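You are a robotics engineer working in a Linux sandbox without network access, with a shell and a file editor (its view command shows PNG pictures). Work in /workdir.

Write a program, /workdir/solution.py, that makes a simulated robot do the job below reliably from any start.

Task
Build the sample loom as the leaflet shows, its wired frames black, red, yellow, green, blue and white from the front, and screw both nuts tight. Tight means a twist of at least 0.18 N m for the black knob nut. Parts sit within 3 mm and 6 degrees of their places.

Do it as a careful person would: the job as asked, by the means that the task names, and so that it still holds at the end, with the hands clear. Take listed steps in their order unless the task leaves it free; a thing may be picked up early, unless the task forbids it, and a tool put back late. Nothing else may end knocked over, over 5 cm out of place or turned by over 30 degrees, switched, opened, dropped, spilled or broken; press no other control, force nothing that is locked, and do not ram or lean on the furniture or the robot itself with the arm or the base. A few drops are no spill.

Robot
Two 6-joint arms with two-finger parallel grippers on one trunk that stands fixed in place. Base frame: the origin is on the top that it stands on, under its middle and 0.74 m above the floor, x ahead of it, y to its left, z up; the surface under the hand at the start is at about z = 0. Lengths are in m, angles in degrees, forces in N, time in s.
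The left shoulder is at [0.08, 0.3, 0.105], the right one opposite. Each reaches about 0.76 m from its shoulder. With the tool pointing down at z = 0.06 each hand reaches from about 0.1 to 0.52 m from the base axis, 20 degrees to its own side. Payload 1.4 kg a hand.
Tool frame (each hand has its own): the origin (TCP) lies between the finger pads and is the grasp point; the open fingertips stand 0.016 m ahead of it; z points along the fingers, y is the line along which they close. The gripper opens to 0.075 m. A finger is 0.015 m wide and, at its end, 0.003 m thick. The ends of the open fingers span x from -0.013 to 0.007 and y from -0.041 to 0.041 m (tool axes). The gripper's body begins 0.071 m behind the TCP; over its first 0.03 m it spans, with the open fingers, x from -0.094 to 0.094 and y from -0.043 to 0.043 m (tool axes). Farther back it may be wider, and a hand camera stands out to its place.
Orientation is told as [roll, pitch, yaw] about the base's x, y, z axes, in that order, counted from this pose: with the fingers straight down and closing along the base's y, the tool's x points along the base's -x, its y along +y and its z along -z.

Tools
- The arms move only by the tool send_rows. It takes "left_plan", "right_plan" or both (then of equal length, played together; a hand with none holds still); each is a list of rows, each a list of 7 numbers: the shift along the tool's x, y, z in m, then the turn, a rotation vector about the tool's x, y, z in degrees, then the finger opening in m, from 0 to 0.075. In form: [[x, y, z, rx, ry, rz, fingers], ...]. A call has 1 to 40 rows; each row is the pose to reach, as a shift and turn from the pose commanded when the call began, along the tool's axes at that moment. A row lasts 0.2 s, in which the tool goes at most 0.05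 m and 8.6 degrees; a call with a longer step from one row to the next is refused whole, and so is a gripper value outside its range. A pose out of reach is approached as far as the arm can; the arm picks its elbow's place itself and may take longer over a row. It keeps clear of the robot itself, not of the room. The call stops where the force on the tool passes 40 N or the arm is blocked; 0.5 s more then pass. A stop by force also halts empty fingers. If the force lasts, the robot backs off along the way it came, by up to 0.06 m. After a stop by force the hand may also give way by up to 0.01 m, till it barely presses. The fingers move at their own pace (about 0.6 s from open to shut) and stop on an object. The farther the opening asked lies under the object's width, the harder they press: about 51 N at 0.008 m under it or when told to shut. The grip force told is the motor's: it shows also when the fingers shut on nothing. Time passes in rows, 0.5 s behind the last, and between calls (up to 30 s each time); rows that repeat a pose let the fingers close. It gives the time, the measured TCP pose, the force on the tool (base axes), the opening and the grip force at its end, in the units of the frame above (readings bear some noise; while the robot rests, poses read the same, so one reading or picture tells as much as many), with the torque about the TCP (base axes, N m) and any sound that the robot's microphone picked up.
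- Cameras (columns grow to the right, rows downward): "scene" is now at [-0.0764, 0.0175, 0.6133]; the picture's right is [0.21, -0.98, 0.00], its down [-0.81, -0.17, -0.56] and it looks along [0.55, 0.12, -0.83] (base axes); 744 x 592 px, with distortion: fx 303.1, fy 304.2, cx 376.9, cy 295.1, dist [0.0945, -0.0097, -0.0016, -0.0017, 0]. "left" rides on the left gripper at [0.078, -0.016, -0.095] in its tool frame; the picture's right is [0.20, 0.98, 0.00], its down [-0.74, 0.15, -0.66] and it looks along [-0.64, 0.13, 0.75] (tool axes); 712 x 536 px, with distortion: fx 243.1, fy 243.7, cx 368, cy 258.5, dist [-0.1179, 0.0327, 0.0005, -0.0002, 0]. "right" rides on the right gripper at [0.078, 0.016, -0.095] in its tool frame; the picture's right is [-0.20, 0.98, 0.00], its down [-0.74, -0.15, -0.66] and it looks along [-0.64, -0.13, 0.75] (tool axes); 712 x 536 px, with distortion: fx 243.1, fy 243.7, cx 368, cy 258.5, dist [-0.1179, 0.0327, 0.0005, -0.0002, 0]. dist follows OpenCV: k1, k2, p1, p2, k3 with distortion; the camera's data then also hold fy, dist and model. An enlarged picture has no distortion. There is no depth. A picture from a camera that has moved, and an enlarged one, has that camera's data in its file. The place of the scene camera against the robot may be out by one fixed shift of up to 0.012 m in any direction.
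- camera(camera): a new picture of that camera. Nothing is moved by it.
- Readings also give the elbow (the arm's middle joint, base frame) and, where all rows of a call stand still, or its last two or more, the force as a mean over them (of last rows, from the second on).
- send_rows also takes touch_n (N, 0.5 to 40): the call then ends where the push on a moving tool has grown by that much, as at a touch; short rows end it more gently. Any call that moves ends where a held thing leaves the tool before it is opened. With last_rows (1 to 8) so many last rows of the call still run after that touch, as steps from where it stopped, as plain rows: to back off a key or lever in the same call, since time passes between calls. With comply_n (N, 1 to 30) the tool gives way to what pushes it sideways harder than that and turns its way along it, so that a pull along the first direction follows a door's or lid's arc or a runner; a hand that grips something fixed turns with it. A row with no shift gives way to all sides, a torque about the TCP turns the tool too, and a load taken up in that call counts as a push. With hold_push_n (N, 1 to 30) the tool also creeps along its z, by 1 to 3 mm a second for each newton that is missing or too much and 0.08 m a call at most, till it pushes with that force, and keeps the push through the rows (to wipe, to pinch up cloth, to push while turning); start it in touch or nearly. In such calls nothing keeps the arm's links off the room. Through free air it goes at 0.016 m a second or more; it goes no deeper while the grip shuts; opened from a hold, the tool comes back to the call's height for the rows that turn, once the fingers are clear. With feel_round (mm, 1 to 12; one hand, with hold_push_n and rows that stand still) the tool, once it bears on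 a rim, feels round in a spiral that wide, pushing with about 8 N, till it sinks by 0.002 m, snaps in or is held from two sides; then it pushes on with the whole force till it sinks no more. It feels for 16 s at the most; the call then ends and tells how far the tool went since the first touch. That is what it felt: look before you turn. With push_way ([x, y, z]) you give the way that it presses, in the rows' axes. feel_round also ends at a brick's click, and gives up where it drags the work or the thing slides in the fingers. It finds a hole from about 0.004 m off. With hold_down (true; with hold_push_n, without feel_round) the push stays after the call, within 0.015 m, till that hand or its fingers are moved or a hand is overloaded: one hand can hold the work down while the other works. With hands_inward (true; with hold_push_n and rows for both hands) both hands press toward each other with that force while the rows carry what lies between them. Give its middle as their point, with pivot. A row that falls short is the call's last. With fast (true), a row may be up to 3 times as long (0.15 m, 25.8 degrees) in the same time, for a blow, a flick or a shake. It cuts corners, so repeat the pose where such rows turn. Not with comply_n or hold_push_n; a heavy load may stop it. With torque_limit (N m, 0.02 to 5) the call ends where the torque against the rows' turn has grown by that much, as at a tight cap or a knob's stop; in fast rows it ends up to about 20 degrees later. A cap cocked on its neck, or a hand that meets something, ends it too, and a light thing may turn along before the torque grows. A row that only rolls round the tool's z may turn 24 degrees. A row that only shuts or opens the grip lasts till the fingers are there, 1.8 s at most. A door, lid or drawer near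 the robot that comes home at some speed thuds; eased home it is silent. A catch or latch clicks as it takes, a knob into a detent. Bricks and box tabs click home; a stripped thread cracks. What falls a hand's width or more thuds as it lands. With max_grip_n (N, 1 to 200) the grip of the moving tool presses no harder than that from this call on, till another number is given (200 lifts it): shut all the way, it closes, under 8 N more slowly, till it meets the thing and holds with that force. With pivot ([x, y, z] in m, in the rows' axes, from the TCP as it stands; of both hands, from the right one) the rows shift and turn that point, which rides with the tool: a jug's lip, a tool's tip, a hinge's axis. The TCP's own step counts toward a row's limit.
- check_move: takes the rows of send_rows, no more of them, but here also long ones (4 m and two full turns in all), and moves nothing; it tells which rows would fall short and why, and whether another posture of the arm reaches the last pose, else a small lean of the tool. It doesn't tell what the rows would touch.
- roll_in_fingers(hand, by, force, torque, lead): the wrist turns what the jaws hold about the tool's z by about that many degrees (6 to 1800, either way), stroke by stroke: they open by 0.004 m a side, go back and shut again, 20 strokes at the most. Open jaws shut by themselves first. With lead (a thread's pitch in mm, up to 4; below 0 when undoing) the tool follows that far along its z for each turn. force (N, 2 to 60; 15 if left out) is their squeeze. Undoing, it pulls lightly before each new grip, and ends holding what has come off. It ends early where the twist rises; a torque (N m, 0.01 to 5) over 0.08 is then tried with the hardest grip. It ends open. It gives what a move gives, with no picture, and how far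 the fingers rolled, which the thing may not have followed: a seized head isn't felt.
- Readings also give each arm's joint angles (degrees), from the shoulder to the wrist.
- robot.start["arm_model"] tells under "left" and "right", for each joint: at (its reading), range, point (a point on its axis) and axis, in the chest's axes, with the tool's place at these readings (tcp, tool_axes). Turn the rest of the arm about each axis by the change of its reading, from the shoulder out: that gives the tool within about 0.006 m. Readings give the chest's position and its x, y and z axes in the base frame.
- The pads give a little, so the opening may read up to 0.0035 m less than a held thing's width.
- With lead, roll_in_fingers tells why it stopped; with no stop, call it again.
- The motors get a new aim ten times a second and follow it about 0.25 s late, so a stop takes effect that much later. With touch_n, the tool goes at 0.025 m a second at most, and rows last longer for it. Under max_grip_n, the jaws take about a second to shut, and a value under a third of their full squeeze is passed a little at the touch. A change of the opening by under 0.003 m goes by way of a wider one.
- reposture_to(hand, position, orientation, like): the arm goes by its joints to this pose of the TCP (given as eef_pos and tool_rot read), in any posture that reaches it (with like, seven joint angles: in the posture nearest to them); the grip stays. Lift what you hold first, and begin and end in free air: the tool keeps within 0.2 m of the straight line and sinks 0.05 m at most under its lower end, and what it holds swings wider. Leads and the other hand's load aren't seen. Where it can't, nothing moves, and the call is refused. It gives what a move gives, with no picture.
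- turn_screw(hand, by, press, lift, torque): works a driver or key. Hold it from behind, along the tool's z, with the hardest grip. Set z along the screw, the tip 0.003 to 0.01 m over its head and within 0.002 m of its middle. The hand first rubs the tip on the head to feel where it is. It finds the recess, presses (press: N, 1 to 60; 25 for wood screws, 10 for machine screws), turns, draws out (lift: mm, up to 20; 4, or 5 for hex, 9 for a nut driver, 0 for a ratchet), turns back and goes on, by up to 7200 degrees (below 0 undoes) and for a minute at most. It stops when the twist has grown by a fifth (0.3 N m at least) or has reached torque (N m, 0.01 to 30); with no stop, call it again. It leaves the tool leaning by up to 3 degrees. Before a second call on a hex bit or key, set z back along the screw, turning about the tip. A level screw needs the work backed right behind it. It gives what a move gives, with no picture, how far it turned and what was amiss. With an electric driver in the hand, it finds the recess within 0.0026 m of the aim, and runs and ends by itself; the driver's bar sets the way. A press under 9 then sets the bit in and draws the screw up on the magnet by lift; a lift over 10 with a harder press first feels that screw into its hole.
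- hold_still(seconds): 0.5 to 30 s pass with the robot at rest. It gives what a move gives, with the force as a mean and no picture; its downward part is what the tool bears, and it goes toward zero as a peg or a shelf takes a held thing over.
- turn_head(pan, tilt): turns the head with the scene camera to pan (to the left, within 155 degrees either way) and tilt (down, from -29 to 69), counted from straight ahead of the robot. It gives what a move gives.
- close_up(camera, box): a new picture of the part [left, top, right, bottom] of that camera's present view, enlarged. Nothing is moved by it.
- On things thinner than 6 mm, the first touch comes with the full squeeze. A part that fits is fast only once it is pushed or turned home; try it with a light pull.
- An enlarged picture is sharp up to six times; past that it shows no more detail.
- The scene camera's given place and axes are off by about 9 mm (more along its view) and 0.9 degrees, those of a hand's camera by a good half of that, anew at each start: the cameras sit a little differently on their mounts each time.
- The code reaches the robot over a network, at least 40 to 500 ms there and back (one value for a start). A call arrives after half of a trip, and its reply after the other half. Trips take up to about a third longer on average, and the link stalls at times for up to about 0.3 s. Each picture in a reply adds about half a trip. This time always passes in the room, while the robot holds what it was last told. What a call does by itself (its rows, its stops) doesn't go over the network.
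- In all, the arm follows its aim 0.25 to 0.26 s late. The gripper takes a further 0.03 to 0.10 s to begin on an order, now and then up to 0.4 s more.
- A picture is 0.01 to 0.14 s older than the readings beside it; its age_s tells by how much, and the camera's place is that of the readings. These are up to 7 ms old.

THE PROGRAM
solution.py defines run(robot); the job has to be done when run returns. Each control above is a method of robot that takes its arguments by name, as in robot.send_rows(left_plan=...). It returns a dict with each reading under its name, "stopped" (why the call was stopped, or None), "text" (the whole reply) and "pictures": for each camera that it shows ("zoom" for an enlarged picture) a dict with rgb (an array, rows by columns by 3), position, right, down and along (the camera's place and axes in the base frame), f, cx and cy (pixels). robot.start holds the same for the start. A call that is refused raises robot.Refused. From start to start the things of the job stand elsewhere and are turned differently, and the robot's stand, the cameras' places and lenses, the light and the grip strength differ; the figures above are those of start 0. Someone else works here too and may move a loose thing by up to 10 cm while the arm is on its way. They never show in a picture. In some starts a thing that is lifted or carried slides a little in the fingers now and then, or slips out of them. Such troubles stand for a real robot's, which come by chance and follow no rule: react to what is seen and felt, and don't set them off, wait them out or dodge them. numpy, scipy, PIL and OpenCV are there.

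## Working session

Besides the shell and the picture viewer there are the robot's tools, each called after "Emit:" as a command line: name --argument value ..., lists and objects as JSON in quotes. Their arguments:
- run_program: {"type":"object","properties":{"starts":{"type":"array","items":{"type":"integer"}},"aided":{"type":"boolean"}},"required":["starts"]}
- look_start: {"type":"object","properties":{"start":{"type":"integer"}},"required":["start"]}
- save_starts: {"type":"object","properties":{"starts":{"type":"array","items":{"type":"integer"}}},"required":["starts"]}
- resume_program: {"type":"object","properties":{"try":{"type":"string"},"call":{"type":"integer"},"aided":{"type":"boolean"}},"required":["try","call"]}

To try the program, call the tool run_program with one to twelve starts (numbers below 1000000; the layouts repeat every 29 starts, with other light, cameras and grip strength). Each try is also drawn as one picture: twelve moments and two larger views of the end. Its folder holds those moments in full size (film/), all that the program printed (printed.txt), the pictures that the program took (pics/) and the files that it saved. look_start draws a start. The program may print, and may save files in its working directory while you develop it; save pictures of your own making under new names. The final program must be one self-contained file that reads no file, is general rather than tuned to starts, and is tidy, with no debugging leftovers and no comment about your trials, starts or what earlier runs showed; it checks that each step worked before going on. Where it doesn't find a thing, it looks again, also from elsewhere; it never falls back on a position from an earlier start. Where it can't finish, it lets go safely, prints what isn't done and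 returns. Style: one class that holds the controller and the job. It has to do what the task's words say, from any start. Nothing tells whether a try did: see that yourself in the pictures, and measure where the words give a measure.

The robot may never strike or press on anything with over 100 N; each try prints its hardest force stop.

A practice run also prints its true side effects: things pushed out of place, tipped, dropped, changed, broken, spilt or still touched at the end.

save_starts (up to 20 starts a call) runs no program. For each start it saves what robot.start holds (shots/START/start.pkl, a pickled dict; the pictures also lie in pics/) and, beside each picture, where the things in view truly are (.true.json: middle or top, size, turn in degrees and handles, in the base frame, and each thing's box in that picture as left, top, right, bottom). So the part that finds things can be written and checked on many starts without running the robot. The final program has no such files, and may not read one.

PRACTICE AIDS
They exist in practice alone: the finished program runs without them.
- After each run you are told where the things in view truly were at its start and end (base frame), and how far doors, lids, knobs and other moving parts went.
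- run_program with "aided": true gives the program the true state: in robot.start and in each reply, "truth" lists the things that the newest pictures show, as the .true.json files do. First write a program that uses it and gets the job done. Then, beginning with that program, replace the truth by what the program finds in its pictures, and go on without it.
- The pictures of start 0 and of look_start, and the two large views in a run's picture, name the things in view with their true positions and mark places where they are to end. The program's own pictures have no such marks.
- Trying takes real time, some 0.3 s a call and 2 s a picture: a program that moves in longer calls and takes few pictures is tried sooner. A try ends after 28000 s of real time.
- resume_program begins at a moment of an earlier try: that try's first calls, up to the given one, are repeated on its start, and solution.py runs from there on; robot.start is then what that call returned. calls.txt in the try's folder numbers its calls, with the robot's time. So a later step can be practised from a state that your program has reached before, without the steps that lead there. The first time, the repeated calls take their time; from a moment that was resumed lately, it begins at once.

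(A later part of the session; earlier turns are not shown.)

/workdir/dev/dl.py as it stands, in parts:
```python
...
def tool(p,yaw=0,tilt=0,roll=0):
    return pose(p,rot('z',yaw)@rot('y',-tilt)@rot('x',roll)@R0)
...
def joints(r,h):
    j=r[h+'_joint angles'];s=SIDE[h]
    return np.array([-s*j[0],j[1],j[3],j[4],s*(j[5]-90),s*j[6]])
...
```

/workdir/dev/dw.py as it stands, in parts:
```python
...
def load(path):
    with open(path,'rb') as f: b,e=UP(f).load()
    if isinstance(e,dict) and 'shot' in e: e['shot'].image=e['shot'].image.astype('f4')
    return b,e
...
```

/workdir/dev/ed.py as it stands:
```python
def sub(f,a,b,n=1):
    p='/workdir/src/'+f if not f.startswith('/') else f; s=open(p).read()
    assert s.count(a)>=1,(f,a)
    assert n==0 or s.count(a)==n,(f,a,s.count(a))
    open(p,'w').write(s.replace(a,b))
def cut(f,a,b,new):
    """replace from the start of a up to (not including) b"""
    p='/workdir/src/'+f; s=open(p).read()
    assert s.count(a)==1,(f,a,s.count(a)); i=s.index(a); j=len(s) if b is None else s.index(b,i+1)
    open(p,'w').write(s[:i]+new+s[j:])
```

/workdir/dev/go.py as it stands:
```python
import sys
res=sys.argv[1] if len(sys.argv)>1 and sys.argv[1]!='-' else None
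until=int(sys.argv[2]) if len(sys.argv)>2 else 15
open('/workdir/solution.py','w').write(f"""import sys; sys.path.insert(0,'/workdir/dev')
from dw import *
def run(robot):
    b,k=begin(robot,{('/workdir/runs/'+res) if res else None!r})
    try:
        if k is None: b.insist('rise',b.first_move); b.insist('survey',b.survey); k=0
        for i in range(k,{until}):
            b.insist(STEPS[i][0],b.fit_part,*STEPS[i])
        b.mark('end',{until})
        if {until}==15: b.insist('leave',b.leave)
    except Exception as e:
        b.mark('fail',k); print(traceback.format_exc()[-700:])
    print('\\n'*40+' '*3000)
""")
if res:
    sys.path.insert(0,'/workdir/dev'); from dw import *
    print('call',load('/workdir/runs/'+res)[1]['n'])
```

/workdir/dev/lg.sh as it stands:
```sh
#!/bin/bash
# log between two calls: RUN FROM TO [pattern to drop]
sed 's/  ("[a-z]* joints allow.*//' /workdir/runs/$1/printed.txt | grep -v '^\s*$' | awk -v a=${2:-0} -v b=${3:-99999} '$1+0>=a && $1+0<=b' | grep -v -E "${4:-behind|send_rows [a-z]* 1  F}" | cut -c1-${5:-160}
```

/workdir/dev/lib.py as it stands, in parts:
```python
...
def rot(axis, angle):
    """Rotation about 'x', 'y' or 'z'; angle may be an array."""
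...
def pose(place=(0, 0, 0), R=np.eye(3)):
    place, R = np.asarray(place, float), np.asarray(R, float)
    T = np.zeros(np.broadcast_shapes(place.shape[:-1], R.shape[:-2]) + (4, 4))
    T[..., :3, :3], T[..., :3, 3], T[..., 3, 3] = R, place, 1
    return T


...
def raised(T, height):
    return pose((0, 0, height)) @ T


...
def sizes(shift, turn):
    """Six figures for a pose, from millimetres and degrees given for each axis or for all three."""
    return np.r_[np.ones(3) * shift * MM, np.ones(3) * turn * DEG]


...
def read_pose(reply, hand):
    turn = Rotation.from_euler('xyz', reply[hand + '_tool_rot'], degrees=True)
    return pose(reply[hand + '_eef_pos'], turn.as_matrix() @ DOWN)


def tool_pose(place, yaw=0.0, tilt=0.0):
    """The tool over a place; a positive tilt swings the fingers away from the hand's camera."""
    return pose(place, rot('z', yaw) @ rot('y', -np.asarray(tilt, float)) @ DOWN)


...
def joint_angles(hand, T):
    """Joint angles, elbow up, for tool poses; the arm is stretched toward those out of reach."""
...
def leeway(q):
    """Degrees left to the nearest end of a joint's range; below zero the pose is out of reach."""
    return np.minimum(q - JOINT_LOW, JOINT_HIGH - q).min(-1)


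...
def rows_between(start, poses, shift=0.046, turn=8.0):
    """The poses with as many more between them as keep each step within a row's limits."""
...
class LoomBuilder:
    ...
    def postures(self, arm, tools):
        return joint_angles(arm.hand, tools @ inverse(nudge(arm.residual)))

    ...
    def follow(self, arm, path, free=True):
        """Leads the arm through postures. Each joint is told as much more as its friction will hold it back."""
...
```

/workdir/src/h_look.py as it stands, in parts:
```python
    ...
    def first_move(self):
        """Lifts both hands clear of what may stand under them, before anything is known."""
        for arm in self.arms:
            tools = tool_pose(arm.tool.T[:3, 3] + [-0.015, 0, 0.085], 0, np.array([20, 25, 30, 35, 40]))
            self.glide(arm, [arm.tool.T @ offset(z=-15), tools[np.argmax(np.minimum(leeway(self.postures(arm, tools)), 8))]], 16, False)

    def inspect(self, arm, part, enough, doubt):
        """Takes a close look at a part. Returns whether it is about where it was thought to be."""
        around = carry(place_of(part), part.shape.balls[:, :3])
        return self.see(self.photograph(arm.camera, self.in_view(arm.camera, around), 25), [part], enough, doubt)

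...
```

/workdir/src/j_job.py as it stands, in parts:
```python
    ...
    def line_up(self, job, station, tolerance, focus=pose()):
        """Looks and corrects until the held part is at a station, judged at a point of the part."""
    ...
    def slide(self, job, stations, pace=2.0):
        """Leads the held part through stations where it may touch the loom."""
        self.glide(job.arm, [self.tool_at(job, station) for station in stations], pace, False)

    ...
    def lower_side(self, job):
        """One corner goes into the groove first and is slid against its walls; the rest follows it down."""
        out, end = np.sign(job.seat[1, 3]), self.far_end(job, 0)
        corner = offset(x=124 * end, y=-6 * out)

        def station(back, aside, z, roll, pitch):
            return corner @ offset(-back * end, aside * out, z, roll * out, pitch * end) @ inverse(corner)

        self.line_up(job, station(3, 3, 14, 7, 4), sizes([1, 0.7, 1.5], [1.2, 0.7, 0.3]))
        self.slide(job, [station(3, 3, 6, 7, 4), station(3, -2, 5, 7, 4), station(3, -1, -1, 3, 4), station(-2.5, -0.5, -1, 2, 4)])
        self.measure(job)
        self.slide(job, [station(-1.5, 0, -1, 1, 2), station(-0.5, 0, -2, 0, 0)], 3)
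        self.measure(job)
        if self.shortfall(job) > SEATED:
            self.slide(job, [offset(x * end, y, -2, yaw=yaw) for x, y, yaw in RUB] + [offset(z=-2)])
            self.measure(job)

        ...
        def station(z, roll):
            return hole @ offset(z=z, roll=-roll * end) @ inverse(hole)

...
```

```bash
cd /workdir; dev/lg.sh 022_start24 0 93 'behind' 170 | head -150
```

```text
   0    0.0   see left finger+finger OK score 0.65 sup 0.67 n 250  [-3.2 7.3 3.7 | -0.51 -0.13 -0.91] cpu 0.2
   0    0.0   see right finger+finger OK score 0.61 sup 0.63 n 265  [-3.7 -0.2 -1.2 | 1.12 -0.31 0.50] cpu 0.2
   1    2.7    . send_rows left 7  F [0.1, -0.7, -1.0] M [0.03, -0.01, 0.02] w 0.075 0.0  ('left hand out of reach, approached as far as the arm can', 'row 7 (row 7: join
   2    3.9    . reposture_to left   F [-0.5, -0.2, 0.4] M [-0.02, 0.01, -0.01] w 0.075 0.0 
   3    5.0    . reposture_to right   F [0.2, 0.1, -0.2] M [0.02, -0.03, 0.0] w 0.075 0.1 
   4    7.3    . send_rows right 7  F [1.5, 0.0, 1.1] M [0.0, 0.03, 0.02] w 0.075 0.1 
   5   11.9    . send_rows left 18  F [0.2, 1.9, 0.0] M [-0.02, -0.02, -0.01] w 0.075 0.2 
   6   13.0    . reposture_to left   F [-0.1, -2.8, -1.3] M [0.04, -0.01, 0.01] w 0.075 0.1 
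   7   20.1    . send_rows right 31  F [1.6, 2.5, -2.9] M [-0.01, 0.03, -0.02] w 0.075 0.0 
   8   21.2    . reposture_to right   F [1.4, 1.1, -1.2] M [0.0, 0.0, -0.01] w 0.075 0.2 
  11   21.2   find base True [368.95 341.47   0.  ] 4.7
  11   21.2   find leaflet True [541.91 556.69   0.83] 1.4
  11   21.2   find full rack True [437.18 114.12   0.01] 0.4
  11   21.2   find side True [349.41 679.37   3.94] 0.3
  11   21.2   find side True [333.77 756.22   1.05] 1.0
  11   21.2   find warp True [287.13  88.73  16.01] 8.3
  11   21.2   find cloth True [110.96 136.92  15.98] -48.0
  11   21.2   find rail True [293.81 521.21   5.99] -87.0
  11   21.2   find bar True [291.53 571.71   7.99] -88.5
  11   21.2   find bar False  
  11   21.2   find nut True [491.41 603.73   8.01] -0.0
  11   21.2   find nut False  
  11   21.2   find stand False  
  12   46.6    . send_rows right 40  F [-1.3, -0.4, 0.3] M [0.02, 0.01, -0.04] w 0.075 0.0 
  13   48.6    . send_rows right 5  F [-0.8, -1.1, -0.6] M [-0.01, -0.05, -0.03] w 0.075 0.1 
  14   49.7    . reposture_to right   F [-1.4, -2.9, -1.4] M [0.01, 0.03, -0.01] w 0.075 0.0 
  15   49.7   see right base OK score 0.67 sup 0.67 n 978  [5.4 -15.3 -5.6 | -0.65 1.36 -1.11] cpu 0.7
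  16   60.0    . send_rows right 40  F [-0.5, -2.2, 1.1] M [0.0, -0.01, -0.01] w 0.075 0.1 
  17   61.9    . send_rows right 5  F [0.6, 0.6, -1.6] M [-0.02, 0.03, 0.01] w 0.075 0.0 
  18   63.1    . reposture_to right   F [0.6, 0.6, -0.6] M [-0.01, 0.05, -0.05] w 0.075 0.0 
  19   70.0    . send_rows left 30  F [0.8, 0.0, 1.7] M [-0.02, -0.02, 0.03] w 0.075 0.1 
  20   71.1    . reposture_to left   F [0.7, -0.3, 1.3] M [0.04, 0.04, 0.02] w 0.075 0.1 
  21   71.1   see left base OK score 0.70 sup 0.70 n 1147  [-1.5 -2.6 0.5 | -0.87 -0.32 2.08] cpu 0.6
  21   71.1 MARK s0_1
  21   71.1 PICK side left cost 1.1 grip [ -5.79   0.   107.18] [ 0.64  0.   -0.77] [0. 1. 0.]
  22   78.9    . send_rows left 26  F [-0.1, 0.5, 1.2] M [-0.03, 0.02, 0.0] w 0.036 0.1 
  23   79.9    . reposture_to left   F [0.3, 1.1, 0.4] M [-0.03, -0.02, -0.05] w 0.036 0.0 
  24   79.9   see left side OK score 0.57 sup 0.59 n 778  [-4.3 2.1 4.7 | 0.86 0.88 -0.16] cpu 0.4
  25   82.0    . send_rows left 1  F [0.9, 1.3, 0.7] M [-0.03, -0.03, -0.02] w 0.036 0.1 
  26   83.2    . send_rows left 1  F [1.2, 2.8, 0.2] M [-0.03, 0.0, 0.0] w 0.036 0.1 
  26   83.2   settled [-1.4 -0.5 -1.7 | -0.11 -0.27 -0.13]
  27   85.3    . send_rows left 6  F [0.5, 1.2, 0.3] M [-0.03, -0.02, -0.04] w 0.036 0.1 
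  28   85.3   see left side OK score 0.59 sup 0.59 n 759  [0.2 0.1 1.4 | 0.15 0.08 -0.24] cpu 0.1
  29   87.1    . send_rows left 1  F [-0.4, -1.0, 0.3] M [0.0, -0.02, -0.02] w 0.036 0.1 
  30   88.2    . send_rows left 1  F [-0.5, 0.6, -0.5] M [-0.02, 0.0, 0.04] w 0.036 0.1 
  31   89.4    . send_rows left 1  F [0.2, 0.5, -1.0] M [0.02, 0.01, 0.0] w 0.036 0.1 
  32   90.5    . send_rows left 1  F [0.3, 1.1, 0.9] M [-0.04, -0.02, -0.04] w 0.036 0.1 
  32   90.5   settled [0.4 -0.5 0.1 | 0.20 0.27 -0.22]
  33   91.8    . send_rows left 1 {'max_grip_n': 200} F [-0.9, 0.2, 0.4] M [0.01, 0.05, 0.05] w 0.0114 54.3 
  34   94.1    . send_rows left 7  F [-0.9, -3.5, -2.5] M [0.04, 0.01, 0.0] w 0.0114 54.2 
  35   94.1   see left side OK score 0.59 sup 0.59 n 656  [-1.0 0.2 0.1 | 0.04 0.38 0.02] cpu 0.1
  36  102.5    . send_rows left 33  F [0.8, 0.3, -1.4] M [0.0, 0.01, 0.01] w 0.0114 53.9 
  37  103.6    . reposture_to left   F [1.1, 0.7, 0.0] M [-0.01, 0.02, -0.04] w 0.0114 53.9 
  38  103.6   see left side OK score 0.58 sup 0.58 n 656  [0.0 -0.1 -0.0 | -0.08 0.02 -0.08] cpu 0.1
  39  103.6   see left base OK score 0.69 sup 0.70 n 871  [1.1 -4.4 0.6 | -0.76 -0.16 -0.28] cpu 0.4
  39  103.6   see left side OK score 0.59 sup 0.59 n 644  [0.1 -0.0 0.1 | -0.04 -0.09 -0.05] cpu 0.1
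  40  103.6   see scene base OK score 0.66 sup 0.66 n 916  [-1.1 -0.5 0.6 | -0.03 0.02 0.07] cpu 0.1
  40  103.6   see scene side OK score 0.75 sup 0.76 n 702  [0.3 0.1 -0.0 | -0.02 0.11 0.12] cpu 0.1
  40  103.6  at [-8.5 5.8 25.4 | -5.95 1.82 0.33] +- [0.1 0.1 0.1 | 0.04 0.06 0.04] in hand [-0.8 -0.1 0.8 | -0.07 0.01 0.01]
  41  107.8    . send_rows left 3  F [-0.7, 0.6, -2.2] M [0.09, -0.05, 0.03] w 0.0114 54.1 
  42  108.9    . send_rows left 1  F [0.1, 0.5, -2.8] M [0.01, -0.01, 0.02] w 0.0114 53.6 
  43  110.1    . send_rows left 1  F [-1.1, -0.3, -2.2] M [0.01, -0.01, 0.02] w 0.0114 54.1 
  44  111.2    . send_rows left 1  F [-0.7, -0.3, -1.3] M [0.02, 0.01, 0.02] w 0.0114 54.1 
  45  112.3    . send_rows left 1  F [-1.5, 0.2, -1.1] M [0.0, 0.06, -0.04] w 0.0114 54.0 
  46  113.4    . send_rows left 1  F [-0.3, -0.9, -2.2] M [0.03, 0.02, 0.03] w 0.0114 54.1 
  47  114.5    . send_rows left 1  F [-1.1, 0.0, -2.5] M [-0.02, -0.01, 0.01] w 0.0114 53.7 
  47  114.5   settled [-0.8 1.9 -0.6 | 0.13 0.28 0.36]
  48  114.5   see left base OK score 0.71 sup 0.71 n 726  [0.5 -0.9 -0.3 | -0.14 0.07 0.06] cpu 0.1
  48  114.5   see left side OK score 0.60 sup 0.60 n 649  [0.2 -0.1 0.0 | -0.07 -0.10 -0.13] cpu 0.1
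  49  114.5   see scene base OK score 0.67 sup 0.67 n 899  [-0.1 -0.1 0.1 | -0.00 -0.01 -0.01] cpu 0.1
  49  114.5   see scene side OK score 0.74 sup 0.77 n 700  [0.3 0.1 -0.0 | -0.01 0.12 0.20] cpu 0.1
  49  114.5  at [-3.6 -0.4 22.7 | -6.75 4.20 0.58] +- [0.1 0.1 0.1 | 0.04 0.05 0.03] in hand [-0.8 -0.1 0.7 | -0.15 0.12 0.00]
  50  117.2    . send_rows left 1  F [-1.4, -0.1, -1.9] M [0.04, -0.02, 0.0] w 0.0114 54.2 
  51  118.4    . send_rows left 1  F [0.4, 0.3, -0.7] M [0.02, 0.01, 0.05] w 0.0114 53.7 
  52  119.5    . send_rows left 1  F [-0.5, 0.7, -2.5] M [0.03, 0.0, 0.03] w 0.0114 53.9 
  53  120.6    . send_rows left 1  F [0.6, 0.7, -0.7] M [0.04, 0.01, -0.03] w 0.0114 54.6 
  54  121.8    . send_rows left 1  F [0.3, 0.2, -1.3] M [0.03, -0.02, -0.04] w 0.0114 54.1 
  55  122.9    . send_rows left 1  F [0.3, 0.6, -1.3] M [-0.01, -0.01, -0.01] w 0.0114 53.7 
  56  124.0    . send_rows left 1  F [-0.8, 0.7, -1.9] M [-0.04, 0.0, -0.04] w 0.0114 53.6 
  56  124.0   settled [-0.5 0.3 0.6 | 0.03 -0.07 -0.11]
  57  124.0   see left base OK score 0.72 sup 0.72 n 708  [0.3 -0.8 -0.2 | -0.11 0.02 -0.11] cpu 0.1
  57  124.0   see left side OK score 0.59 sup 0.59 n 650  [0.0 -0.2 0.0 | -0.10 -0.07 -0.16] cpu 0.1
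  58  124.0   see scene base OK score 0.67 sup 0.68 n 899  [-0.1 -0.1 0.1 | -0.00 -0.01 -0.01] cpu 0.1
  58  124.0   see scene side OK score 0.74 sup 0.76 n 698  [0.1 0.1 -0.0 | -0.00 0.15 0.11] cpu 0.1
  58  124.0  at [-3.2 -2.0 24.0 | -6.91 3.95 0.22] +- [0.1 0.1 0.1 | 0.04 0.05 0.03] in hand [-0.8 -0.1 0.8 | -0.24 0.13 -0.02]
  59  126.9    . send_rows left 1  F [0.0, 0.8, -1.1] M [0.01, 0.04, 0.01] w 0.0114 54.1 
  60  128.0    . send_rows left 1  F [-1.0, 0.0, -0.5] M [0.01, 0.01, -0.02] w 0.0114 53.5 
  60  128.0   settled [-0.8 0.6 0.1 | 0.09 0.04 -0.02]
  61  132.5    . send_rows left 18  F [-6.5, -0.5, 4.0] M [0.03, -0.15, 0.07] w 0.0114 54.2 
  62  132.5   see left base OK score 0.68 sup 0.69 n 781  [-0.0 0.1 -0.7 | 0.01 0.14 0.18] cpu 0.1
  62  132.5   see left side OK score 0.62 sup 0.62 n 653  [0.4 -0.5 -0.0 | -0.28 -0.20 -0.32] cpu 0.1
  63  132.5   see scene base OK score 0.67 sup 0.68 n 891  [-0.3 -0.1 0.1 | -0.00 -0.01 -0.12] cpu 0.1
  63  132.5   see scene side OK score 0.74 sup 0.76 n 617  [0.2 0.1 -0.0 | -0.01 0.13 0.13] cpu 0.1
  63  132.5  at [1.3 -0.9 17.1 | -2.92 3.31 -0.28] +- [0.2 0.1 0.1 | 0.04 0.07 0.03] in hand [-0.8 -0.1 0.8 | -0.47 0.29 -0.04]
  64  136.8    . send_rows left 9  F [-3.5, 0.4, 4.1] M [0.05, -0.15, 0.05] w 0.0114 53.9 
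  65  136.8   see left base OK score 0.67 sup 0.67 n 804  [0.3 -0.7 -0.2 | -0.29 -0.02 -0.04] cpu 0.1
  65  136.8   see left side OK score 0.55 sup 0.56 n 605  [-0.3 -0.6 -0.1 | -0.36 0.13 -0.49] cpu 0.1
  66  136.8   see scene base OK score 0.64 sup 0.64 n 785  [-0.2 -0.1 0.0 | -0.00 -0.02 -0.04] cpu 0.1
  66  136.8   see scene side OK score 0.62 sup 0.64 n 472  [0.1 0.2 0.0 | 0.00 0.10 0.13] cpu 0.1
  66  136.8  at [0.9 -0.3 7.3 | -0.18 -0.87 -0.18] +- [0.2 0.1 0.1 | 0.06 0.10 0.04] in hand [-0.9 -0.2 0.8 | -0.68 0.12 -0.12]
  67  143.5    . send_rows left 21  F [-5.3, 0.3, 3.1] M [0.03, -0.23, 0.05] w 0.0114 53.7 
  68  143.5   see left base OK score 0.69 sup 0.69 n 802  [-0.2 -0.1 0.1 | -0.06 0.09 -0.02] cpu 0.1
  68  143.5   see left side OK score 0.56 sup 0.56 n 605  [0.7 -0.6 0.0 | -0.34 -0.42 -0.20] cpu 0.1
  69  143.5   see scene base OK score 0.65 sup 0.65 n 776  [-0.0 -0.2 0.1 | 0.00 -0.02 0.01] cpu 0.1
  69  143.5   see scene side OK score 0.63 sup 0.65 n 469  [0.0 0.2 0.0 | 0.01 0.11 0.11] cpu 0.1
  69  143.5  at [0.8 -0.5 6.4 | -0.18 -1.18 -0.06] +- [0.2 0.1 0.1 | 0.06 0.10 0.04] in hand [-0.9 -0.1 0.8 | -0.56 0.48 0.05]
  69  143.5 SETBACK side it does not go down
side: it does not go down
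  70  147.4    . send_rows left 7  F [-0.3, 0.3, -3.2] M [0.0, -0.03, 0.0] w 0.0114 53.6 
  70  147.4 MARK s0_2
  71  150.4    . send_rows left 10  F [0.9, 1.0, -0.6] M [0.01, -0.01, 0.0] w 0.0114 53.8 
  72  151.5    . reposture_to left   F [0.8, 0.0, -1.6] M [0.04, -0.01, -0.03] w 0.0114 53.3 
  73  151.5   see left side OK score 0.60 sup 0.60 n 654  [0.4 -0.2 0.1 | -0.09 -0.20 -0.17] cpu 0.1
  74  151.5   see left base OK score 0.70 sup 0.70 n 818  [0.8 -0.6 0.2 | -0.17 -0.04 0.04] cpu 0.1
  74  151.5   see left side OK score 0.59 sup 0.59 n 653  [-0.0 -0.3 -0.0 | -0.24 0.04 -0.20] cpu 0.1
  75  151.5   see scene base OK score 0.67 sup 0.67 n 874  [-0.2 -0.0 0.1 | 0.01 -0.01 -0.06] cpu 0.1
  75  151.5   see scene side OK score 0.76 sup 0.77 n 714  [0.2 0.1 -0.2 | 0.04 0.08 0.10] cpu 0.1
  75  151.5  at [-6.4 0.4 27.2 | -6.66 1.11 -0.39] +- [0.1 0.1 0.1 | 0.04 0.05 0.03] in hand [-0.8 -0.1 0.7 | -0.46 0.61 -0.02]
  76  155.1    . send_rows left 1  F [-0.3, 0.5, -3.7] M [0.04, -0.01, -0.01] w 0.0114 53.9 
  77  156.2    . send_rows left 1  F [-2.1, 0.1, -2.9] M [0.05, -0.01, 0.0] w 0.0114 54.4 
  78  157.3    . send_rows left 1  F [-0.5, 0.2, -1.6] M [0.01, -0.02, -0.01] w 0.0114 54.1 
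  78  157.3   settled [0.5 0.0 1.1 | -0.44 -0.35 0.16]
  79  157.3   see left base OK score 0.73 sup 0.73 n 738  [-0.0 -0.8 -0.5 | -0.09 0.12 -0.14] cpu 0.1
  79  157.3   see left side OK score 0.58 sup 0.58 n 652  [0.1 -0.3 0.0 | -0.15 -0.09 -0.19] cpu 0.1
  80  157.3   see scene base OK score 0.67 sup 0.67 n 901  [-0.0 -0.1 0.1 | 0.01 -0.01 -0.01] cpu 0.1
  80  157.3   see scene side OK score 0.75 sup 0.77 n 702  [0.1 0.1 -0.0 | 0.02 0.11 0.10] cpu 0.1
  80  157.3  at [-1.8 -2.0 24.8 | -7.33 3.55 0.59] +- [0.1 0.1 0.1 | 0.04 0.05 0.03] in hand [-0.8 -0.1 0.7 | -0.48 0.66 -0.03]
  81  160.1    . send_rows left 1  F [-1.5, 0.5, -1.4] M [-0.02, 0.0, 0.03] w 0.0114 53.8 
  82  161.2    . send_rows left 1  F [1.0, 0.0, -0.6] M [0.01, 0.02, 0.0] w 0.0114 55.1 
  83  162.3    . send_rows left 1  F [0.0, -0.8, -0.9] M [0.02, 0.05, -0.02] w 0.0114 53.8 
  83  162.3   settled [0.6 0.5 -0.1 | -0.24 -0.16 -0.08]
  84  166.6    . send_rows left 17  F [-3.1, 0.8, -0.4] M [0.01, -0.04, 0.02] w 0.0114 54.0 
  85  166.6   see left base OK score 0.68 sup 0.68 n 832  [0.8 0.0 -0.1 | -0.04 -0.03 0.10] cpu 0.1
  85  166.6   see left side OK score 0.59 sup 0.60 n 632  [0.2 -0.4 0.1 | -0.23 -0.13 -0.35] cpu 0.1
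  86  166.6   see scene base OK score 0.67 sup 0.67 n 888  [-0.4 -0.2 0.1 | 0.00 -0.01 -0.08] cpu 0.1
  86  166.6   see scene side OK score 0.72 sup 0.74 n 590  [0.2 0.2 -0.1 | 0.02 0.17 0.19] cpu 0.1
  86  166.6  at [0.1 0.1 9.2 | -2.31 4.08 -0.05] +- [0.2 0.1 0.1 | 0.04 0.08 0.04] in hand [-0.8 -0.1 0.8 | -0.50 0.70 -0.08]
  87  170.5    . send_rows left 7  F [1.1, 0.2, 3.0] M [0.02, 0.34, -0.03] w 0.0114 53.6 
  88  170.5   see left base OK score 0.68 sup 0.68 n 804  [-0.0 -0.5 0.0 | -0.13 0.06 0.02] cpu 0.1
  88  170.5   see left side OK score 0.55 sup 0.55 n 603  [-0.3 -0.7 0.0 | -0.37 0.09 -0.37] cpu 0.1
  89  170.5   see scene base OK score 0.64 sup 0.64 n 764  [-0.2 0.1 0.1 | 0.00 -0.01 -0.06] cpu 0.1
  89  170.5   see scene side OK score 0.61 sup 0.63 n 480  [0.1 0.3 -0.0 | 0.01 0.16 0.17] cpu 0.1
  89  170.5  at [0.1 -0.4 0.3 | -0.10 0.09 0.08] +- [0.2 0.1 0.1 | 0.06 0.10 0.04] in hand [-0.9 -0.1 0.9 | -0.60 0.52 -0.03]
  90  173.6    . send_rows left 1  F [0.6, 0.4, 0.4] M [-0.06, 0.04, -0.01] w 0.0235 0.1 
  91  175.8    . send_rows left 7  F [-0.4, -0.1, -1.6] M [0.0, -0.03, 0.0] w 0.0235 0.1 
  92  175.8   see left base OK score 0.70 sup 0.70 n 760  [0.4 -0.8 -0.3 | -0.10 0.12 -0.02] cpu 0.1
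  92  175.8   see left side OK score 0.57 sup 0.57 n 729  [0.1 0.2 0.2 | 0.09 0.01 -0.07] cpu 0.4
  93  175.8   see scene base OK score 0.64 sup 0.65 n 878  [-0.4 0.1 0.1 | 0.00 -0.02 -0.03] cpu 0.1
  93  175.8   see scene side OK score 0.68 sup 0.71 n 667  [0.3 0.2 -0.2 | 0.06 0.11 0.16] cpu 0.1
  93  175.8  lies side [0.2 -71.3 16.1 | -0.01 0.09 0.05]
```

```bash
cd /workdir; grep -m1 'out of reach' runs/022_start24/printed.txt | cut -c1-600; python3 - <<'E'
import sys; sys.path.insert(0,'/workdir/dev')
from dw import *
for s in (0,24,5,13):
    d=pickle.load(open(f'/workdir/shots/{s}/start.pkl','rb'))
    for h in SIDE:
        T=read_pose(d,h); print(s,h,d[h+'_joint angles'],joint_angles(h,T),T[:3,3], [j['range'] for j in d['arm_model'][h]['joints']] if s==24 and 'joints' in d['arm_model'][h] else '')
        tools = tool_pose(T[:3, 3] + [-0.015, 0, 0.085], 0, np.array([20, 25, 30, 35, 40])); print('   ',leeway(joint_angles(h,tools)))
print(d['arm_model']['left'])
E
```

```text
   1    2.7    . send_rows left 7  F [0.1, -0.7, -1.0] M [0.03, -0.01, 0.02] w 0.075 0.0  ('left hand out of reach, approached as far as the arm can', 'row 7 (row 7: joint 4 at its end (1 is at the shoulder); short by 0.009 m and 4.0 degrees)')
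0 left [0.5, 24.7, 0.0, 75.4, 81.2, 89.5, 0.6] [-0.53 24.7  75.49 81.2  -0.51  0.53] [0.39 0.29 0.12] 
    [13.56 19.73 25.9  32.06 38.26]
0 right [0.5, 25.4, 0.0, 73.8, 81.7, 89.5, 0.6] [ 0.57 25.37 73.85 81.67  0.41 -0.57] [ 0.4  -0.29  0.12] 
    [12.86 19.15 25.42 31.68 37.97]
24 left [-58.8, 1.8, 0.0, 102.4, 75.6, 90.4, -58.6] [ 58.74   1.83 102.32  75.67   0.46 -58.54] [0.16 0.54 0.13] 
    [-2.92 -2.34 -2.08 -2.18 -2.7 ]
24 right [0.4, 25.5, 0.0, 73.6, 82.0, 89.7, 0.5] [ 0.46 25.44 73.67 81.89  0.31 -0.56] [ 0.4  -0.3   0.12] 
    [12.74 19.04 25.3  31.56 37.85]
5 left [0.4, 24.8, 0.0, 77.0, 78.3, 89.5, 0.3] [-0.45 24.7  77.02 78.27 -0.5   0.25] [0.4  0.3  0.11] 
    [15.37 21.62 27.84 34.08 40.35]
5 right [0.4, 25.5, 0.0, 73.7, 81.7, 89.5, 0.7] [ 0.43 25.53 73.51 81.85  0.51 -0.63] [ 0.4  -0.3   0.12] 
    [12.72 19.04 25.32 31.59 37.89]
13 left [0.5, 24.8, 0.0, 75.5, 80.5, 89.9, 0.7] [-0.49 24.79 75.5  80.51 -0.11  0.69] [0.4  0.3  0.12] 
    [13.78 20.01 26.22 32.43 38.67]
13 right [0.5, 25.4, 0.0, 73.8, 81.7, 89.6, 0.6] [ 0.52 25.42 73.81 81.67  0.41 -0.62] [ 0.4  -0.3   0.12] 
    [12.88 19.18 25.45 31.71 38.  ]
{'at': [0.51, 24.8, 0.0, 75.46, 80.52, 89.9, 0.69], 'range': [[-148.0, 173.0], [-88.0, 118.0], [0.0, 0.0], [2.0, 175.0], [-88.0, 88.0], [2.0, 178.0], [-118.0, 118.0]], 'point': [[0.06, 0.3, -0.0409], [0.08, 0.2998, 0.0], [0.08, 0.2998, 0.0], [0.1907, 0.2988, 0.2397], [0.4425, 0.2966, 0.2551], [0.481, 0.2963, 0.1806], [0.441, 0.2966, 0.1458]], 'axis': [[0.0, 0.0, -1.0], [0.0089, 1.0, 0.0], [0.0, 0.0, 0.0], [0.0089, 1.0, 0.0], [0.0089, 1.0, 0.0], [0.9999, -0.0089, -0.0136], [0.0136, 0.0016, 0.9999]], 'slides': [False, False, False, False, False, False, False], 'tcp': [0.3952, 0.2962, 0.0154], 'tool_axes': [[-0.9999, -0.0031, 0.0136], [-0.0031, 1.0, -0.0015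], [-0.0136, -0.0016, -0.9999]]}
```

```bash
cd /workdir; python3 - <<'E'
import sys; sys.path.insert(0,'/workdir/dev')
from ed import *
cut('h_look.py','''            tools = tool_pose(arm.tool.T[:3, 3] + [-0.015''','    def inspect(','''            swing, T = rot('z', arm.joints[0]), arm.tool.T
            high = pose(T[:3, 3] + swing @ [-0.015, 0, 0.085], swing @ rot('y', -20) @ swing.T @ T[:3, :3])
            self.follow(arm, self.postures(arm, rows_between(T, [raised(T, 0.015), high], 0.016)), False)

''')
sub('j_job.py','''        self.line_up(job, station(3, 3, 14, 7, 4), sizes([1, 0.7, 1.5], [1.2, 0.7, 0.3]))
        self.slide(job, [station(3, 3, 6, 7, 4), station(3, -2, 5, 7, 4), station(3, -1, -1, 3, 4), station(-2.5, -0.5, -1, 2, 4)])''',
'''        self.line_up(job, station(5, 3, 14, 7, 4), sizes([1.5, 1, 1.5], [1.2, 0.8, 0.4]))
        self.slide(job, [station(5, 3, 6.5, 7, 4), station(5, -3.5, 6, 7, 4), station(5, -1.5, -1, 3, 4),
                         station(-2.5, -0.5, -1, 2, 4)])''')
E
python3 dev/build.py; python3 dev/go.py; python3 -c "import sys; sys.path.insert(0,'dev'); import dw"; rm -rf runs/01[1-8]_*/dbg
```

```text
(no output)
```

Emit:
run_program --starts '[5,7,59,60,61,71,82,62]'

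```text
start 5: the program ran to its end; ended at 1535 s after 860 calls; force stops 0; side effects: none; picture: runs/023_start5/film.png
truly, at the start (base frame, m): loom base middle [0.365, 0.225, 0.078], turned -89.0 degrees; loom side frame middle [0.355, 0.624, 0.064], turned -90.0 degrees; loom side frame middle [0.355, 0.572, 0.064], turned -90.0 degrees; red heddle shaft middle [0.457, 0.008, 0.047], turned -90.0 degrees; yellow heddle shaft middle [0.352, 0.008, 0.047], turned -90.0 degrees; green heddle shaft middle [0.492, 0.008, 0.047], turned -90.0 degrees; blue heddle shaft middle [0.422, 0.008, 0.047], turned -90.0 degrees; black reed middle [0.527, 0.008, 0.047], turned -90.0 degrees; white raddle middle [0.387, 0.008, 0.047], turned -90.0 degrees; purple warp beam middle [0.276, -0.146, 0.016], turned -19.0 degrees; bare cloth beam middle [0.164, 0.092, 0.016], turned 101.0 degrees; cross bar middle [0.149, 0.453, 0.008], turned -175.0 degrees; cross bar middle [0.223, 0.513, 0.008], turned -12.0 degrees; top rail middle [0.339, 0.391, 0.006], turned 5.0 degrees; black knob nut middle [0.405, 0.469, 0.008], turned 13.0 degrees; black knob nut middle [0.471, 0.522, 0.008], turned -89.0 degrees
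truly, at the end (base frame, m): loom base middle [0.365, 0.225, 0.078], turned -89.0 degrees; loom side frame middle [0.363, 0.297, 0.074], turned -89.0 degrees; loom side frame middle [0.367, 0.154, 0.074], turned -89.0 degrees; red heddle shaft middle [0.341, 0.224, 0.087], turned -89.0 degrees; yellow heddle shaft middle [0.357, 0.226, 0.087], turned -89.0 degrees; green heddle shaft middle [0.373, 0.226, 0.087], turned -89.0 degrees; blue heddle shaft middle [0.389, 0.226, 0.087], turned -89.0 degrees; black reed middle [0.323, 0.225, 0.087], turned -89.0 degrees; white raddle middle [0.407, 0.227, 0.087], turned -89.0 degrees; bare cloth beam middle [0.285, 0.223, 0.051], turned 92.0 degrees; cross bar middle [0.255, 0.222, 0.068], turned 91.0 degrees; cross bar middle [0.476, 0.229, 0.068], turned -89.0 degrees; top rail middle [0.365, 0.225, 0.137], turned -88.0 degrees; black knob nut middle [0.362, 0.326, 0.151], turned 58.0 degrees; black knob nut middle [0.367, 0.124, 0.151], turned -98.0 degrees

start 7: the program ran to its end; ended at 1572 s after 951 calls; force stops 0; side effects: none; picture: runs/023_start7/film.png
truly, at the start (base frame, m): loom base middle [0.385, 0.03, 0.078], turned -93.0 degrees; loom side frame middle [0.355, 0.424, 0.064], turned -90.0 degrees; loom side frame middle [0.355, 0.372, 0.064], turned -90.0 degrees; red heddle shaft middle [0.457, -0.192, 0.047], turned -90.0 degrees; yellow heddle shaft middle [0.352, -0.192, 0.047], turned -90.0 degrees; green heddle shaft middle [0.492, -0.192, 0.047], turned -90.0 degrees; blue heddle shaft middle [0.422, -0.192, 0.047], turned -90.0 degrees; black reed middle [0.527, -0.192, 0.047], turned -90.0 degrees; white raddle middle [0.387, -0.192, 0.047], turned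 -90.0 degrees; purple warp beam middle [0.164, 0.067, 0.016], turned 97.0 degrees; bare cloth beam middle [0.22, -0.178, 0.016], turned -168.0 degrees; cross bar middle [0.279, 0.28, 0.008], turned 2.0 degrees; cross bar middle [0.291, 0.328, 0.008], turned -3.0 degrees; top rail middle [0.231, 0.203, 0.006], turned 7.0 degrees; black knob nut middle [0.414, 0.285, 0.008], turned -93.0 degrees; black knob nut middle [0.51, 0.29, 0.008], turned 68.0 degrees
truly, at the end (base frame, m): loom base middle [0.385, 0.029, 0.078], turned -93.0 degrees; loom side frame middle [0.39, 0.1, 0.074], turned -93.0 degrees; loom side frame middle [0.382, -0.042, 0.074], turned -93.0 degrees; red heddle shaft middle [0.362, 0.03, 0.087], turned -93.0 degrees; yellow heddle shaft middle [0.377, 0.03, 0.087], turned -93.0 degrees; green heddle shaft middle [0.393, 0.029, 0.087], turned -93.0 degrees; blue heddle shaft middle [0.409, 0.028, 0.087], turned -93.0 degrees; black reed middle [0.344, 0.032, 0.087], turned -93.0 degrees; white raddle middle [0.427, 0.027, 0.087], turned -93.0 degrees; bare cloth beam middle [0.306, 0.034, 0.051], turned 87.0 degrees; cross bar middle [0.275, 0.035, 0.068], turned -93.0 degrees; cross bar middle [0.496, 0.023, 0.068], turned -93.0 degrees; top rail middle [0.385, 0.03, 0.137], turned -93.0 degrees; black knob nut middle [0.391, 0.13, 0.151], turned -87.0 degrees; black knob nut middle [0.38, -0.072, 0.151], turned 19.0 degrees

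start 59: the program ran to its end; ended at 1346 s after 832 calls; force stops 0; side effects: none; picture: runs/023_start59/film.png
truly, at the start (base frame, m): loom base middle [0.376, 0.225, 0.078], turned -91.0 degrees; loom side frame middle [0.367, 0.652, 0.058], turned -88.0 degrees; loom side frame middle [0.36, 0.547, 0.058], turned -92.0 degrees; red heddle shaft middle [0.457, 0.008, 0.047], turned -90.0 degrees; yellow heddle shaft middle [0.352, 0.008, 0.047], turned -90.0 degrees; green heddle shaft middle [0.492, 0.008, 0.047], turned -90.0 degrees; blue heddle shaft middle [0.422, 0.008, 0.047], turned -90.0 degrees; black reed middle [0.527, 0.008, 0.047], turned -90.0 degrees; white raddle middle [0.387, 0.008, 0.047], turned -90.0 degrees; purple warp beam middle [0.282, -0.043, 0.016], turned -88.0 degrees; bare cloth beam middle [0.224, -0.018, 0.016], turned 86.0 degrees; cross bar middle [0.305, 0.466, 0.008], turned 0.0 degrees; cross bar middle [0.213, 0.507, 0.008], turned -2.0 degrees; top rail middle [0.178, 0.408, 0.006], turned -173.0 degrees; black knob nut middle [0.326, 0.389, 0.008], turned -89.0 degrees; black knob nut middle [0.475, 0.469, 0.008], turned -84.0 degrees
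truly, at the end (base frame, m): loom base middle [0.376, 0.225, 0.078], turned -91.0 degrees; loom side frame middle [0.378, 0.296, 0.074], turned -91.0 degrees; loom side frame middle [0.374, 0.154, 0.074], turned -91.0 degrees; red heddle shaft middle [0.352, 0.226, 0.087], turned -91.0 degrees; yellow heddle shaft middle [0.368, 0.225, 0.087], turned -91.0 degrees; green heddle shaft middle [0.384, 0.225, 0.087], turned -91.0 degrees; blue heddle shaft middle [0.4, 0.226, 0.087], turned -91.0 degrees; black reed middle [0.334, 0.225, 0.087], turned -91.0 degrees; white raddle middle [0.418, 0.225, 0.087], turned -91.0 degrees; bare cloth beam middle [0.296, 0.226, 0.051], turned 88.0 degrees; cross bar middle [0.265, 0.227, 0.068], turned -92.0 degrees; cross bar middle [0.487, 0.222, 0.068], turned 89.0 degrees; top rail middle [0.376, 0.225, 0.137], turned -91.0 degrees; black knob nut middle [0.373, 0.124, 0.151], turned -125.0 degrees; black knob nut middle [0.378, 0.326, 0.151], turned -56.0 degrees

start 60: the program ran to its end; ended at 1371 s after 882 calls; force stops 0; side effects: none; picture: runs/023_start60/film.png
truly, at the start (base frame, m): loom base middle [0.389, 0.135, 0.078], turned -93.0 degrees; loom side frame middle [0.335, 0.551, 0.058], turned -88.0 degrees; loom side frame middle [0.355, 0.472, 0.064], turned -90.0 degrees; red heddle shaft middle [0.458, -0.092, 0.047], turned -90.0 degrees; yellow heddle shaft middle [0.353, -0.092, 0.047], turned -90.0 degrees; green heddle shaft middle [0.493, -0.092, 0.047], turned -90.0 degrees; blue heddle shaft middle [0.423, -0.092, 0.047], turned -90.0 degrees; black reed middle [0.528, -0.092, 0.047], turned -90.0 degrees; white raddle middle [0.388, -0.092, 0.047], turned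 -90.0 degrees; purple warp beam middle [0.153, -0.154, 0.016], turned 3.0 degrees; bare cloth beam middle [0.168, 0.067, 0.016], turned -90.0 degrees; cross bar middle [0.298, 0.366, 0.008], turned 1.0 degrees; cross bar middle [0.247, 0.419, 0.008], turned 2.0 degrees; top rail middle [0.319, 0.307, 0.006], turned 2.0 degrees; black knob nut middle [0.487, 0.322, 0.008], turned -94.0 degrees; black knob nut middle [0.413, 0.412, 0.008], turned -97.0 degrees
truly, at the end (base frame, m): loom base middle [0.389, 0.134, 0.078], turned -93.0 degrees; loom side frame middle [0.393, 0.205, 0.074], turned -93.0 degrees; loom side frame middle [0.386, 0.063, 0.074], turned -93.0 degrees; red heddle shaft middle [0.366, 0.136, 0.087], turned -93.0 degrees; yellow heddle shaft middle [0.382, 0.135, 0.087], turned -93.0 degrees; green heddle shaft middle [0.397, 0.133, 0.087], turned -93.0 degrees; blue heddle shaft middle [0.413, 0.134, 0.087], turned -93.0 degrees; black reed middle [0.348, 0.135, 0.087], turned -93.0 degrees; white raddle middle [0.432, 0.132, 0.087], turned -93.0 degrees; bare cloth beam middle [0.31, 0.138, 0.051], turned -93.0 degrees; cross bar middle [0.5, 0.128, 0.068], turned -93.0 degrees; cross bar middle [0.279, 0.14, 0.068], turned -93.0 degrees; top rail middle [0.389, 0.134, 0.137], turned -93.0 degrees; black knob nut middle [0.395, 0.235, 0.151], turned -95.0 degrees; black knob nut middle [0.384, 0.033, 0.151], turned -131.0 degrees

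start 61: the program ran to its end; ended at 1405 s after 953 calls; force stops 0; side effects: none; picture: runs/023_start61/film.png
truly, at the start (base frame, m): loom base middle [0.38, -0.057, 0.078], turned -94.0 degrees; loom side frame middle [0.354, 0.324, 0.064], turned -90.0 degrees; loom side frame middle [0.355, 0.272, 0.064], turned -90.0 degrees; red heddle shaft middle [0.457, -0.292, 0.047], turned -90.0 degrees; yellow heddle shaft middle [0.352, -0.292, 0.047], turned -90.0 degrees; green heddle shaft middle [0.492, -0.292, 0.047], turned -90.0 degrees; blue heddle shaft middle [0.422, -0.292, 0.047], turned -90.0 degrees; black reed middle [0.527, -0.292, 0.047], turned -90.0 degrees; white raddle middle [0.387, -0.292, 0.047], turned -90.0 degrees; purple warp beam middle [0.296, -0.394, 0.016], turned 97.0 degrees; bare cloth beam middle [0.15, -0.349, 0.016], turned 80.0 degrees; cross bar middle [0.159, -0.104, 0.008], turned -52.0 degrees; cross bar middle [0.263, 0.182, 0.008], turned 10.0 degrees; top rail middle [0.305, 0.114, 0.006], turned 3.0 degrees; black knob nut middle [0.399, 0.202, 0.008], turned -108.0 degrees; black knob nut middle [0.462, 0.132, 0.008], turned -78.0 degrees
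truly, at the end (base frame, m): loom base middle [0.38, -0.058, 0.078], turned -94.0 degrees; loom side frame middle [0.385, 0.013, 0.074], turned -94.0 degrees; loom side frame middle [0.376, -0.129, 0.074], turned -94.0 degrees; red heddle shaft middle [0.357, -0.057, 0.087], turned -94.0 degrees; yellow heddle shaft middle [0.372, -0.058, 0.087], turned -94.0 degrees; green heddle shaft middle [0.389, -0.059, 0.087], turned -94.0 degrees; blue heddle shaft middle [0.404, -0.06, 0.087], turned -94.0 degrees; black reed middle [0.339, -0.056, 0.087], turned -94.0 degrees; white raddle middle [0.422, -0.061, 0.087], turned -94.0 degrees; bare cloth beam middle [0.301, -0.053, 0.051], turned -94.0 degrees; cross bar middle [0.27, -0.051, 0.068], turned -94.0 degrees; cross bar middle [0.491, -0.065, 0.068], turned 86.0 degrees; top rail middle [0.38, -0.059, 0.137], turned 86.0 degrees; black knob nut middle [0.374, -0.159, 0.151], turned -92.0 degrees; black knob nut middle [0.387, 0.043, 0.151], turned -98.0 degrees

start 71: the program ran to its end; ended at 1509 s after 898 calls; force stops 0; side effects: none; picture: runs/023_start71/film.png
truly, at the start (base frame, m): loom base middle [0.342, 0.146, 0.078], turned -91.0 degrees; loom side frame middle [0.334, 0.551, 0.058], turned -87.0 degrees; loom side frame middle [0.355, 0.472, 0.064], turned -90.0 degrees; red heddle shaft middle [0.457, -0.092, 0.047], turned -90.0 degrees; yellow heddle shaft middle [0.352, -0.092, 0.047], turned -90.0 degrees; green heddle shaft middle [0.492, -0.092, 0.047], turned -90.0 degrees; blue heddle shaft middle [0.422, -0.092, 0.047], turned -90.0 degrees; black reed middle [0.527, -0.092, 0.047], turned -90.0 degrees; white raddle middle [0.387, -0.092, 0.047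], turned -90.0 degrees; purple warp beam middle [0.66, -0.047, 0.016], turned -81.0 degrees; bare cloth beam middle [0.132, -0.102, 0.016], turned 134.0 degrees; cross bar middle [0.266, 0.371, 0.008], turned -1.0 degrees; cross bar middle [0.226, 0.412, 0.008], turned -177.0 degrees; top rail middle [0.34, 0.307, 0.006], turned 0.0 degrees; black knob nut middle [0.409, 0.406, 0.008], turned 5.0 degrees; black knob nut middle [0.433, 0.358, 0.008], turned -91.0 degrees
truly, at the end (base frame, m): loom base middle [0.342, 0.146, 0.078], turned -91.0 degrees; loom side frame middle [0.343, 0.217, 0.074], turned -91.0 degrees; loom side frame middle [0.341, 0.075, 0.074], turned -91.0 degrees; red heddle shaft middle [0.318, 0.146, 0.087], turned -91.0 degrees; yellow heddle shaft middle [0.334, 0.146, 0.087], turned -91.0 degrees; green heddle shaft middle [0.35, 0.147, 0.087], turned -91.0 degrees; blue heddle shaft middle [0.366, 0.147, 0.087], turned -91.0 degrees; black reed middle [0.3, 0.146, 0.087], turned -91.0 degrees; white raddle middle [0.385, 0.146, 0.087], turned -91.0 degrees; purple warp beam middle [0.422, 0.145, 0.051], turned -91.0 degrees; bare cloth beam middle [0.263, 0.147, 0.051], turned 89.0 degrees; cross bar middle [0.231, 0.148, 0.068], turned -91.0 degrees; cross bar middle [0.453, 0.144, 0.068], turned -91.0 degrees; top rail middle [0.341, 0.146, 0.137], turned -91.0 degrees; black knob nut middle [0.343, 0.247, 0.151], turned 23.0 degrees; black knob nut middle [0.34, 0.045, 0.151], turned -104.0 degrees

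start 82: the program ran to its end; ended at 1682 s after 1197 calls; force stops 0; side effects: none; picture: runs/023_start82/film.png
truly, at the start (base frame, m): loom base middle [0.374, 0.335, 0.078], turned -86.0 degrees; loom side frame middle [0.343, 0.752, 0.058], turned -90.0 degrees; loom side frame middle [0.355, 0.672, 0.064], turned -90.0 degrees; red heddle shaft middle [0.457, 0.108, 0.047], turned -90.0 degrees; yellow heddle shaft middle [0.352, 0.108, 0.047], turned -90.0 degrees; green heddle shaft middle [0.492, 0.108, 0.047], turned -90.0 degrees; blue heddle shaft middle [0.422, 0.108, 0.047], turned -90.0 degrees; black reed middle [0.527, 0.108, 0.047], turned -90.0 degrees; white raddle middle [0.387, 0.108, 0.047], turned -90.0 degrees; purple warp beam middle [0.29, 0.083, 0.016], turned -82.0 degrees; bare cloth beam middle [0.114, 0.133, 0.016], turned -138.0 degrees; cross bar middle [0.298, 0.566, 0.008], turned 1.0 degrees; cross bar middle [0.151, 0.631, 0.008], turned -175.0 degrees; top rail middle [0.301, 0.515, 0.006], turned 3.0 degrees; black knob nut middle [0.465, 0.515, 0.008], turned -117.0 degrees; black knob nut middle [0.498, 0.597, 0.008], turned -91.0 degrees
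truly, at the end (base frame, m): loom base middle [0.374, 0.335, 0.078], turned -85.0 degrees; loom side frame middle [0.369, 0.406, 0.074], turned -85.0 degrees; loom side frame middle [0.38, 0.264, 0.074], turned -85.0 degrees; red heddle shaft middle [0.35, 0.333, 0.087], turned -85.0 degrees; yellow heddle shaft middle [0.366, 0.334, 0.087], turned -85.0 degrees; green heddle shaft middle [0.382, 0.336, 0.087], turned -85.0 degrees; blue heddle shaft middle [0.398, 0.338, 0.087], turned -85.0 degrees; black reed middle [0.332, 0.332, 0.087], turned -85.0 degrees; white raddle middle [0.416, 0.339, 0.087], turned -85.0 degrees; purple warp beam middle [0.455, 0.341, 0.051], turned 95.0 degrees; bare cloth beam middle [0.295, 0.329, 0.051], turned 94.0 degrees; cross bar middle [0.485, 0.344, 0.068], turned -85.0 degrees; cross bar middle [0.264, 0.326, 0.068], turned -85.0 degrees; top rail middle [0.373, 0.336, 0.137], turned -85.0 degrees; black knob nut middle [0.366, 0.436, 0.151], turned -66.0 degrees; black knob nut middle [0.382, 0.234, 0.151], turned -83.0 degrees

start 62: the program ran to its end; ended at 1794 s after 1118 calls; force stops 0; side effects: none; picture: runs/023_start62/film.png
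truly, at the start (base frame, m): loom base middle [0.376, 0.148, 0.078], turned -89.0 degrees; loom side frame middle [0.355, 0.524, 0.064], turned -90.0 degrees; loom side frame middle [0.355, 0.472, 0.064], turned -90.0 degrees; red heddle shaft middle [0.457, -0.092, 0.047], turned -90.0 degrees; yellow heddle shaft middle [0.352, -0.092, 0.047], turned -90.0 degrees; green heddle shaft middle [0.492, -0.092, 0.047], turned -90.0 degrees; blue heddle shaft middle [0.422, -0.092, 0.047], turned -90.0 degrees; black reed middle [0.527, -0.092, 0.047], turned -90.0 degrees; white raddle middle [0.387, -0.092, 0.047], turned -90.0 degrees; purple warp beam middle [0.283, -0.097, 0.016], turned 76.0 degrees; bare cloth beam middle [0.125, -0.095, 0.016], turned -72.0 degrees; cross bar middle [0.214, 0.372, 0.008], turned 1.0 degrees; cross bar middle [0.27, 0.423, 0.008], turned -4.0 degrees; top rail middle [0.29, 0.316, 0.006], turned -2.0 degrees; black knob nut middle [0.446, 0.299, 0.008], turned -98.0 degrees; black knob nut middle [0.45, 0.392, 0.008], turned 88.0 degrees
truly, at the end (base frame, m): loom base middle [0.376, 0.148, 0.078], turned -89.0 degrees; loom side frame middle [0.376, 0.219, 0.074], turned -89.0 degrees; loom side frame middle [0.377, 0.077, 0.074], turned -89.0 degrees; red heddle shaft middle [0.352, 0.148, 0.087], turned -90.0 degrees; yellow heddle shaft middle [0.368, 0.149, 0.087], turned -90.0 degrees; green heddle shaft middle [0.385, 0.147, 0.087], turned -89.0 degrees; blue heddle shaft middle [0.4, 0.148, 0.087], turned -89.0 degrees; black reed middle [0.334, 0.147, 0.087], turned -90.0 degrees; white raddle middle [0.418, 0.148, 0.087], turned -90.0 degrees; bare cloth beam middle [0.297, 0.147, 0.051], turned -90.0 degrees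; cross bar middle [0.265, 0.147, 0.068], turned 90.0 degrees; cross bar middle [0.487, 0.149, 0.068], turned -90.0 degrees; top rail middle [0.376, 0.148, 0.137], turned -89.0 degrees; black knob nut middle [0.377, 0.047, 0.151], turned -39.0 degrees; black knob nut middle [0.375, 0.249, 0.151], turned 79.0 degrees
```

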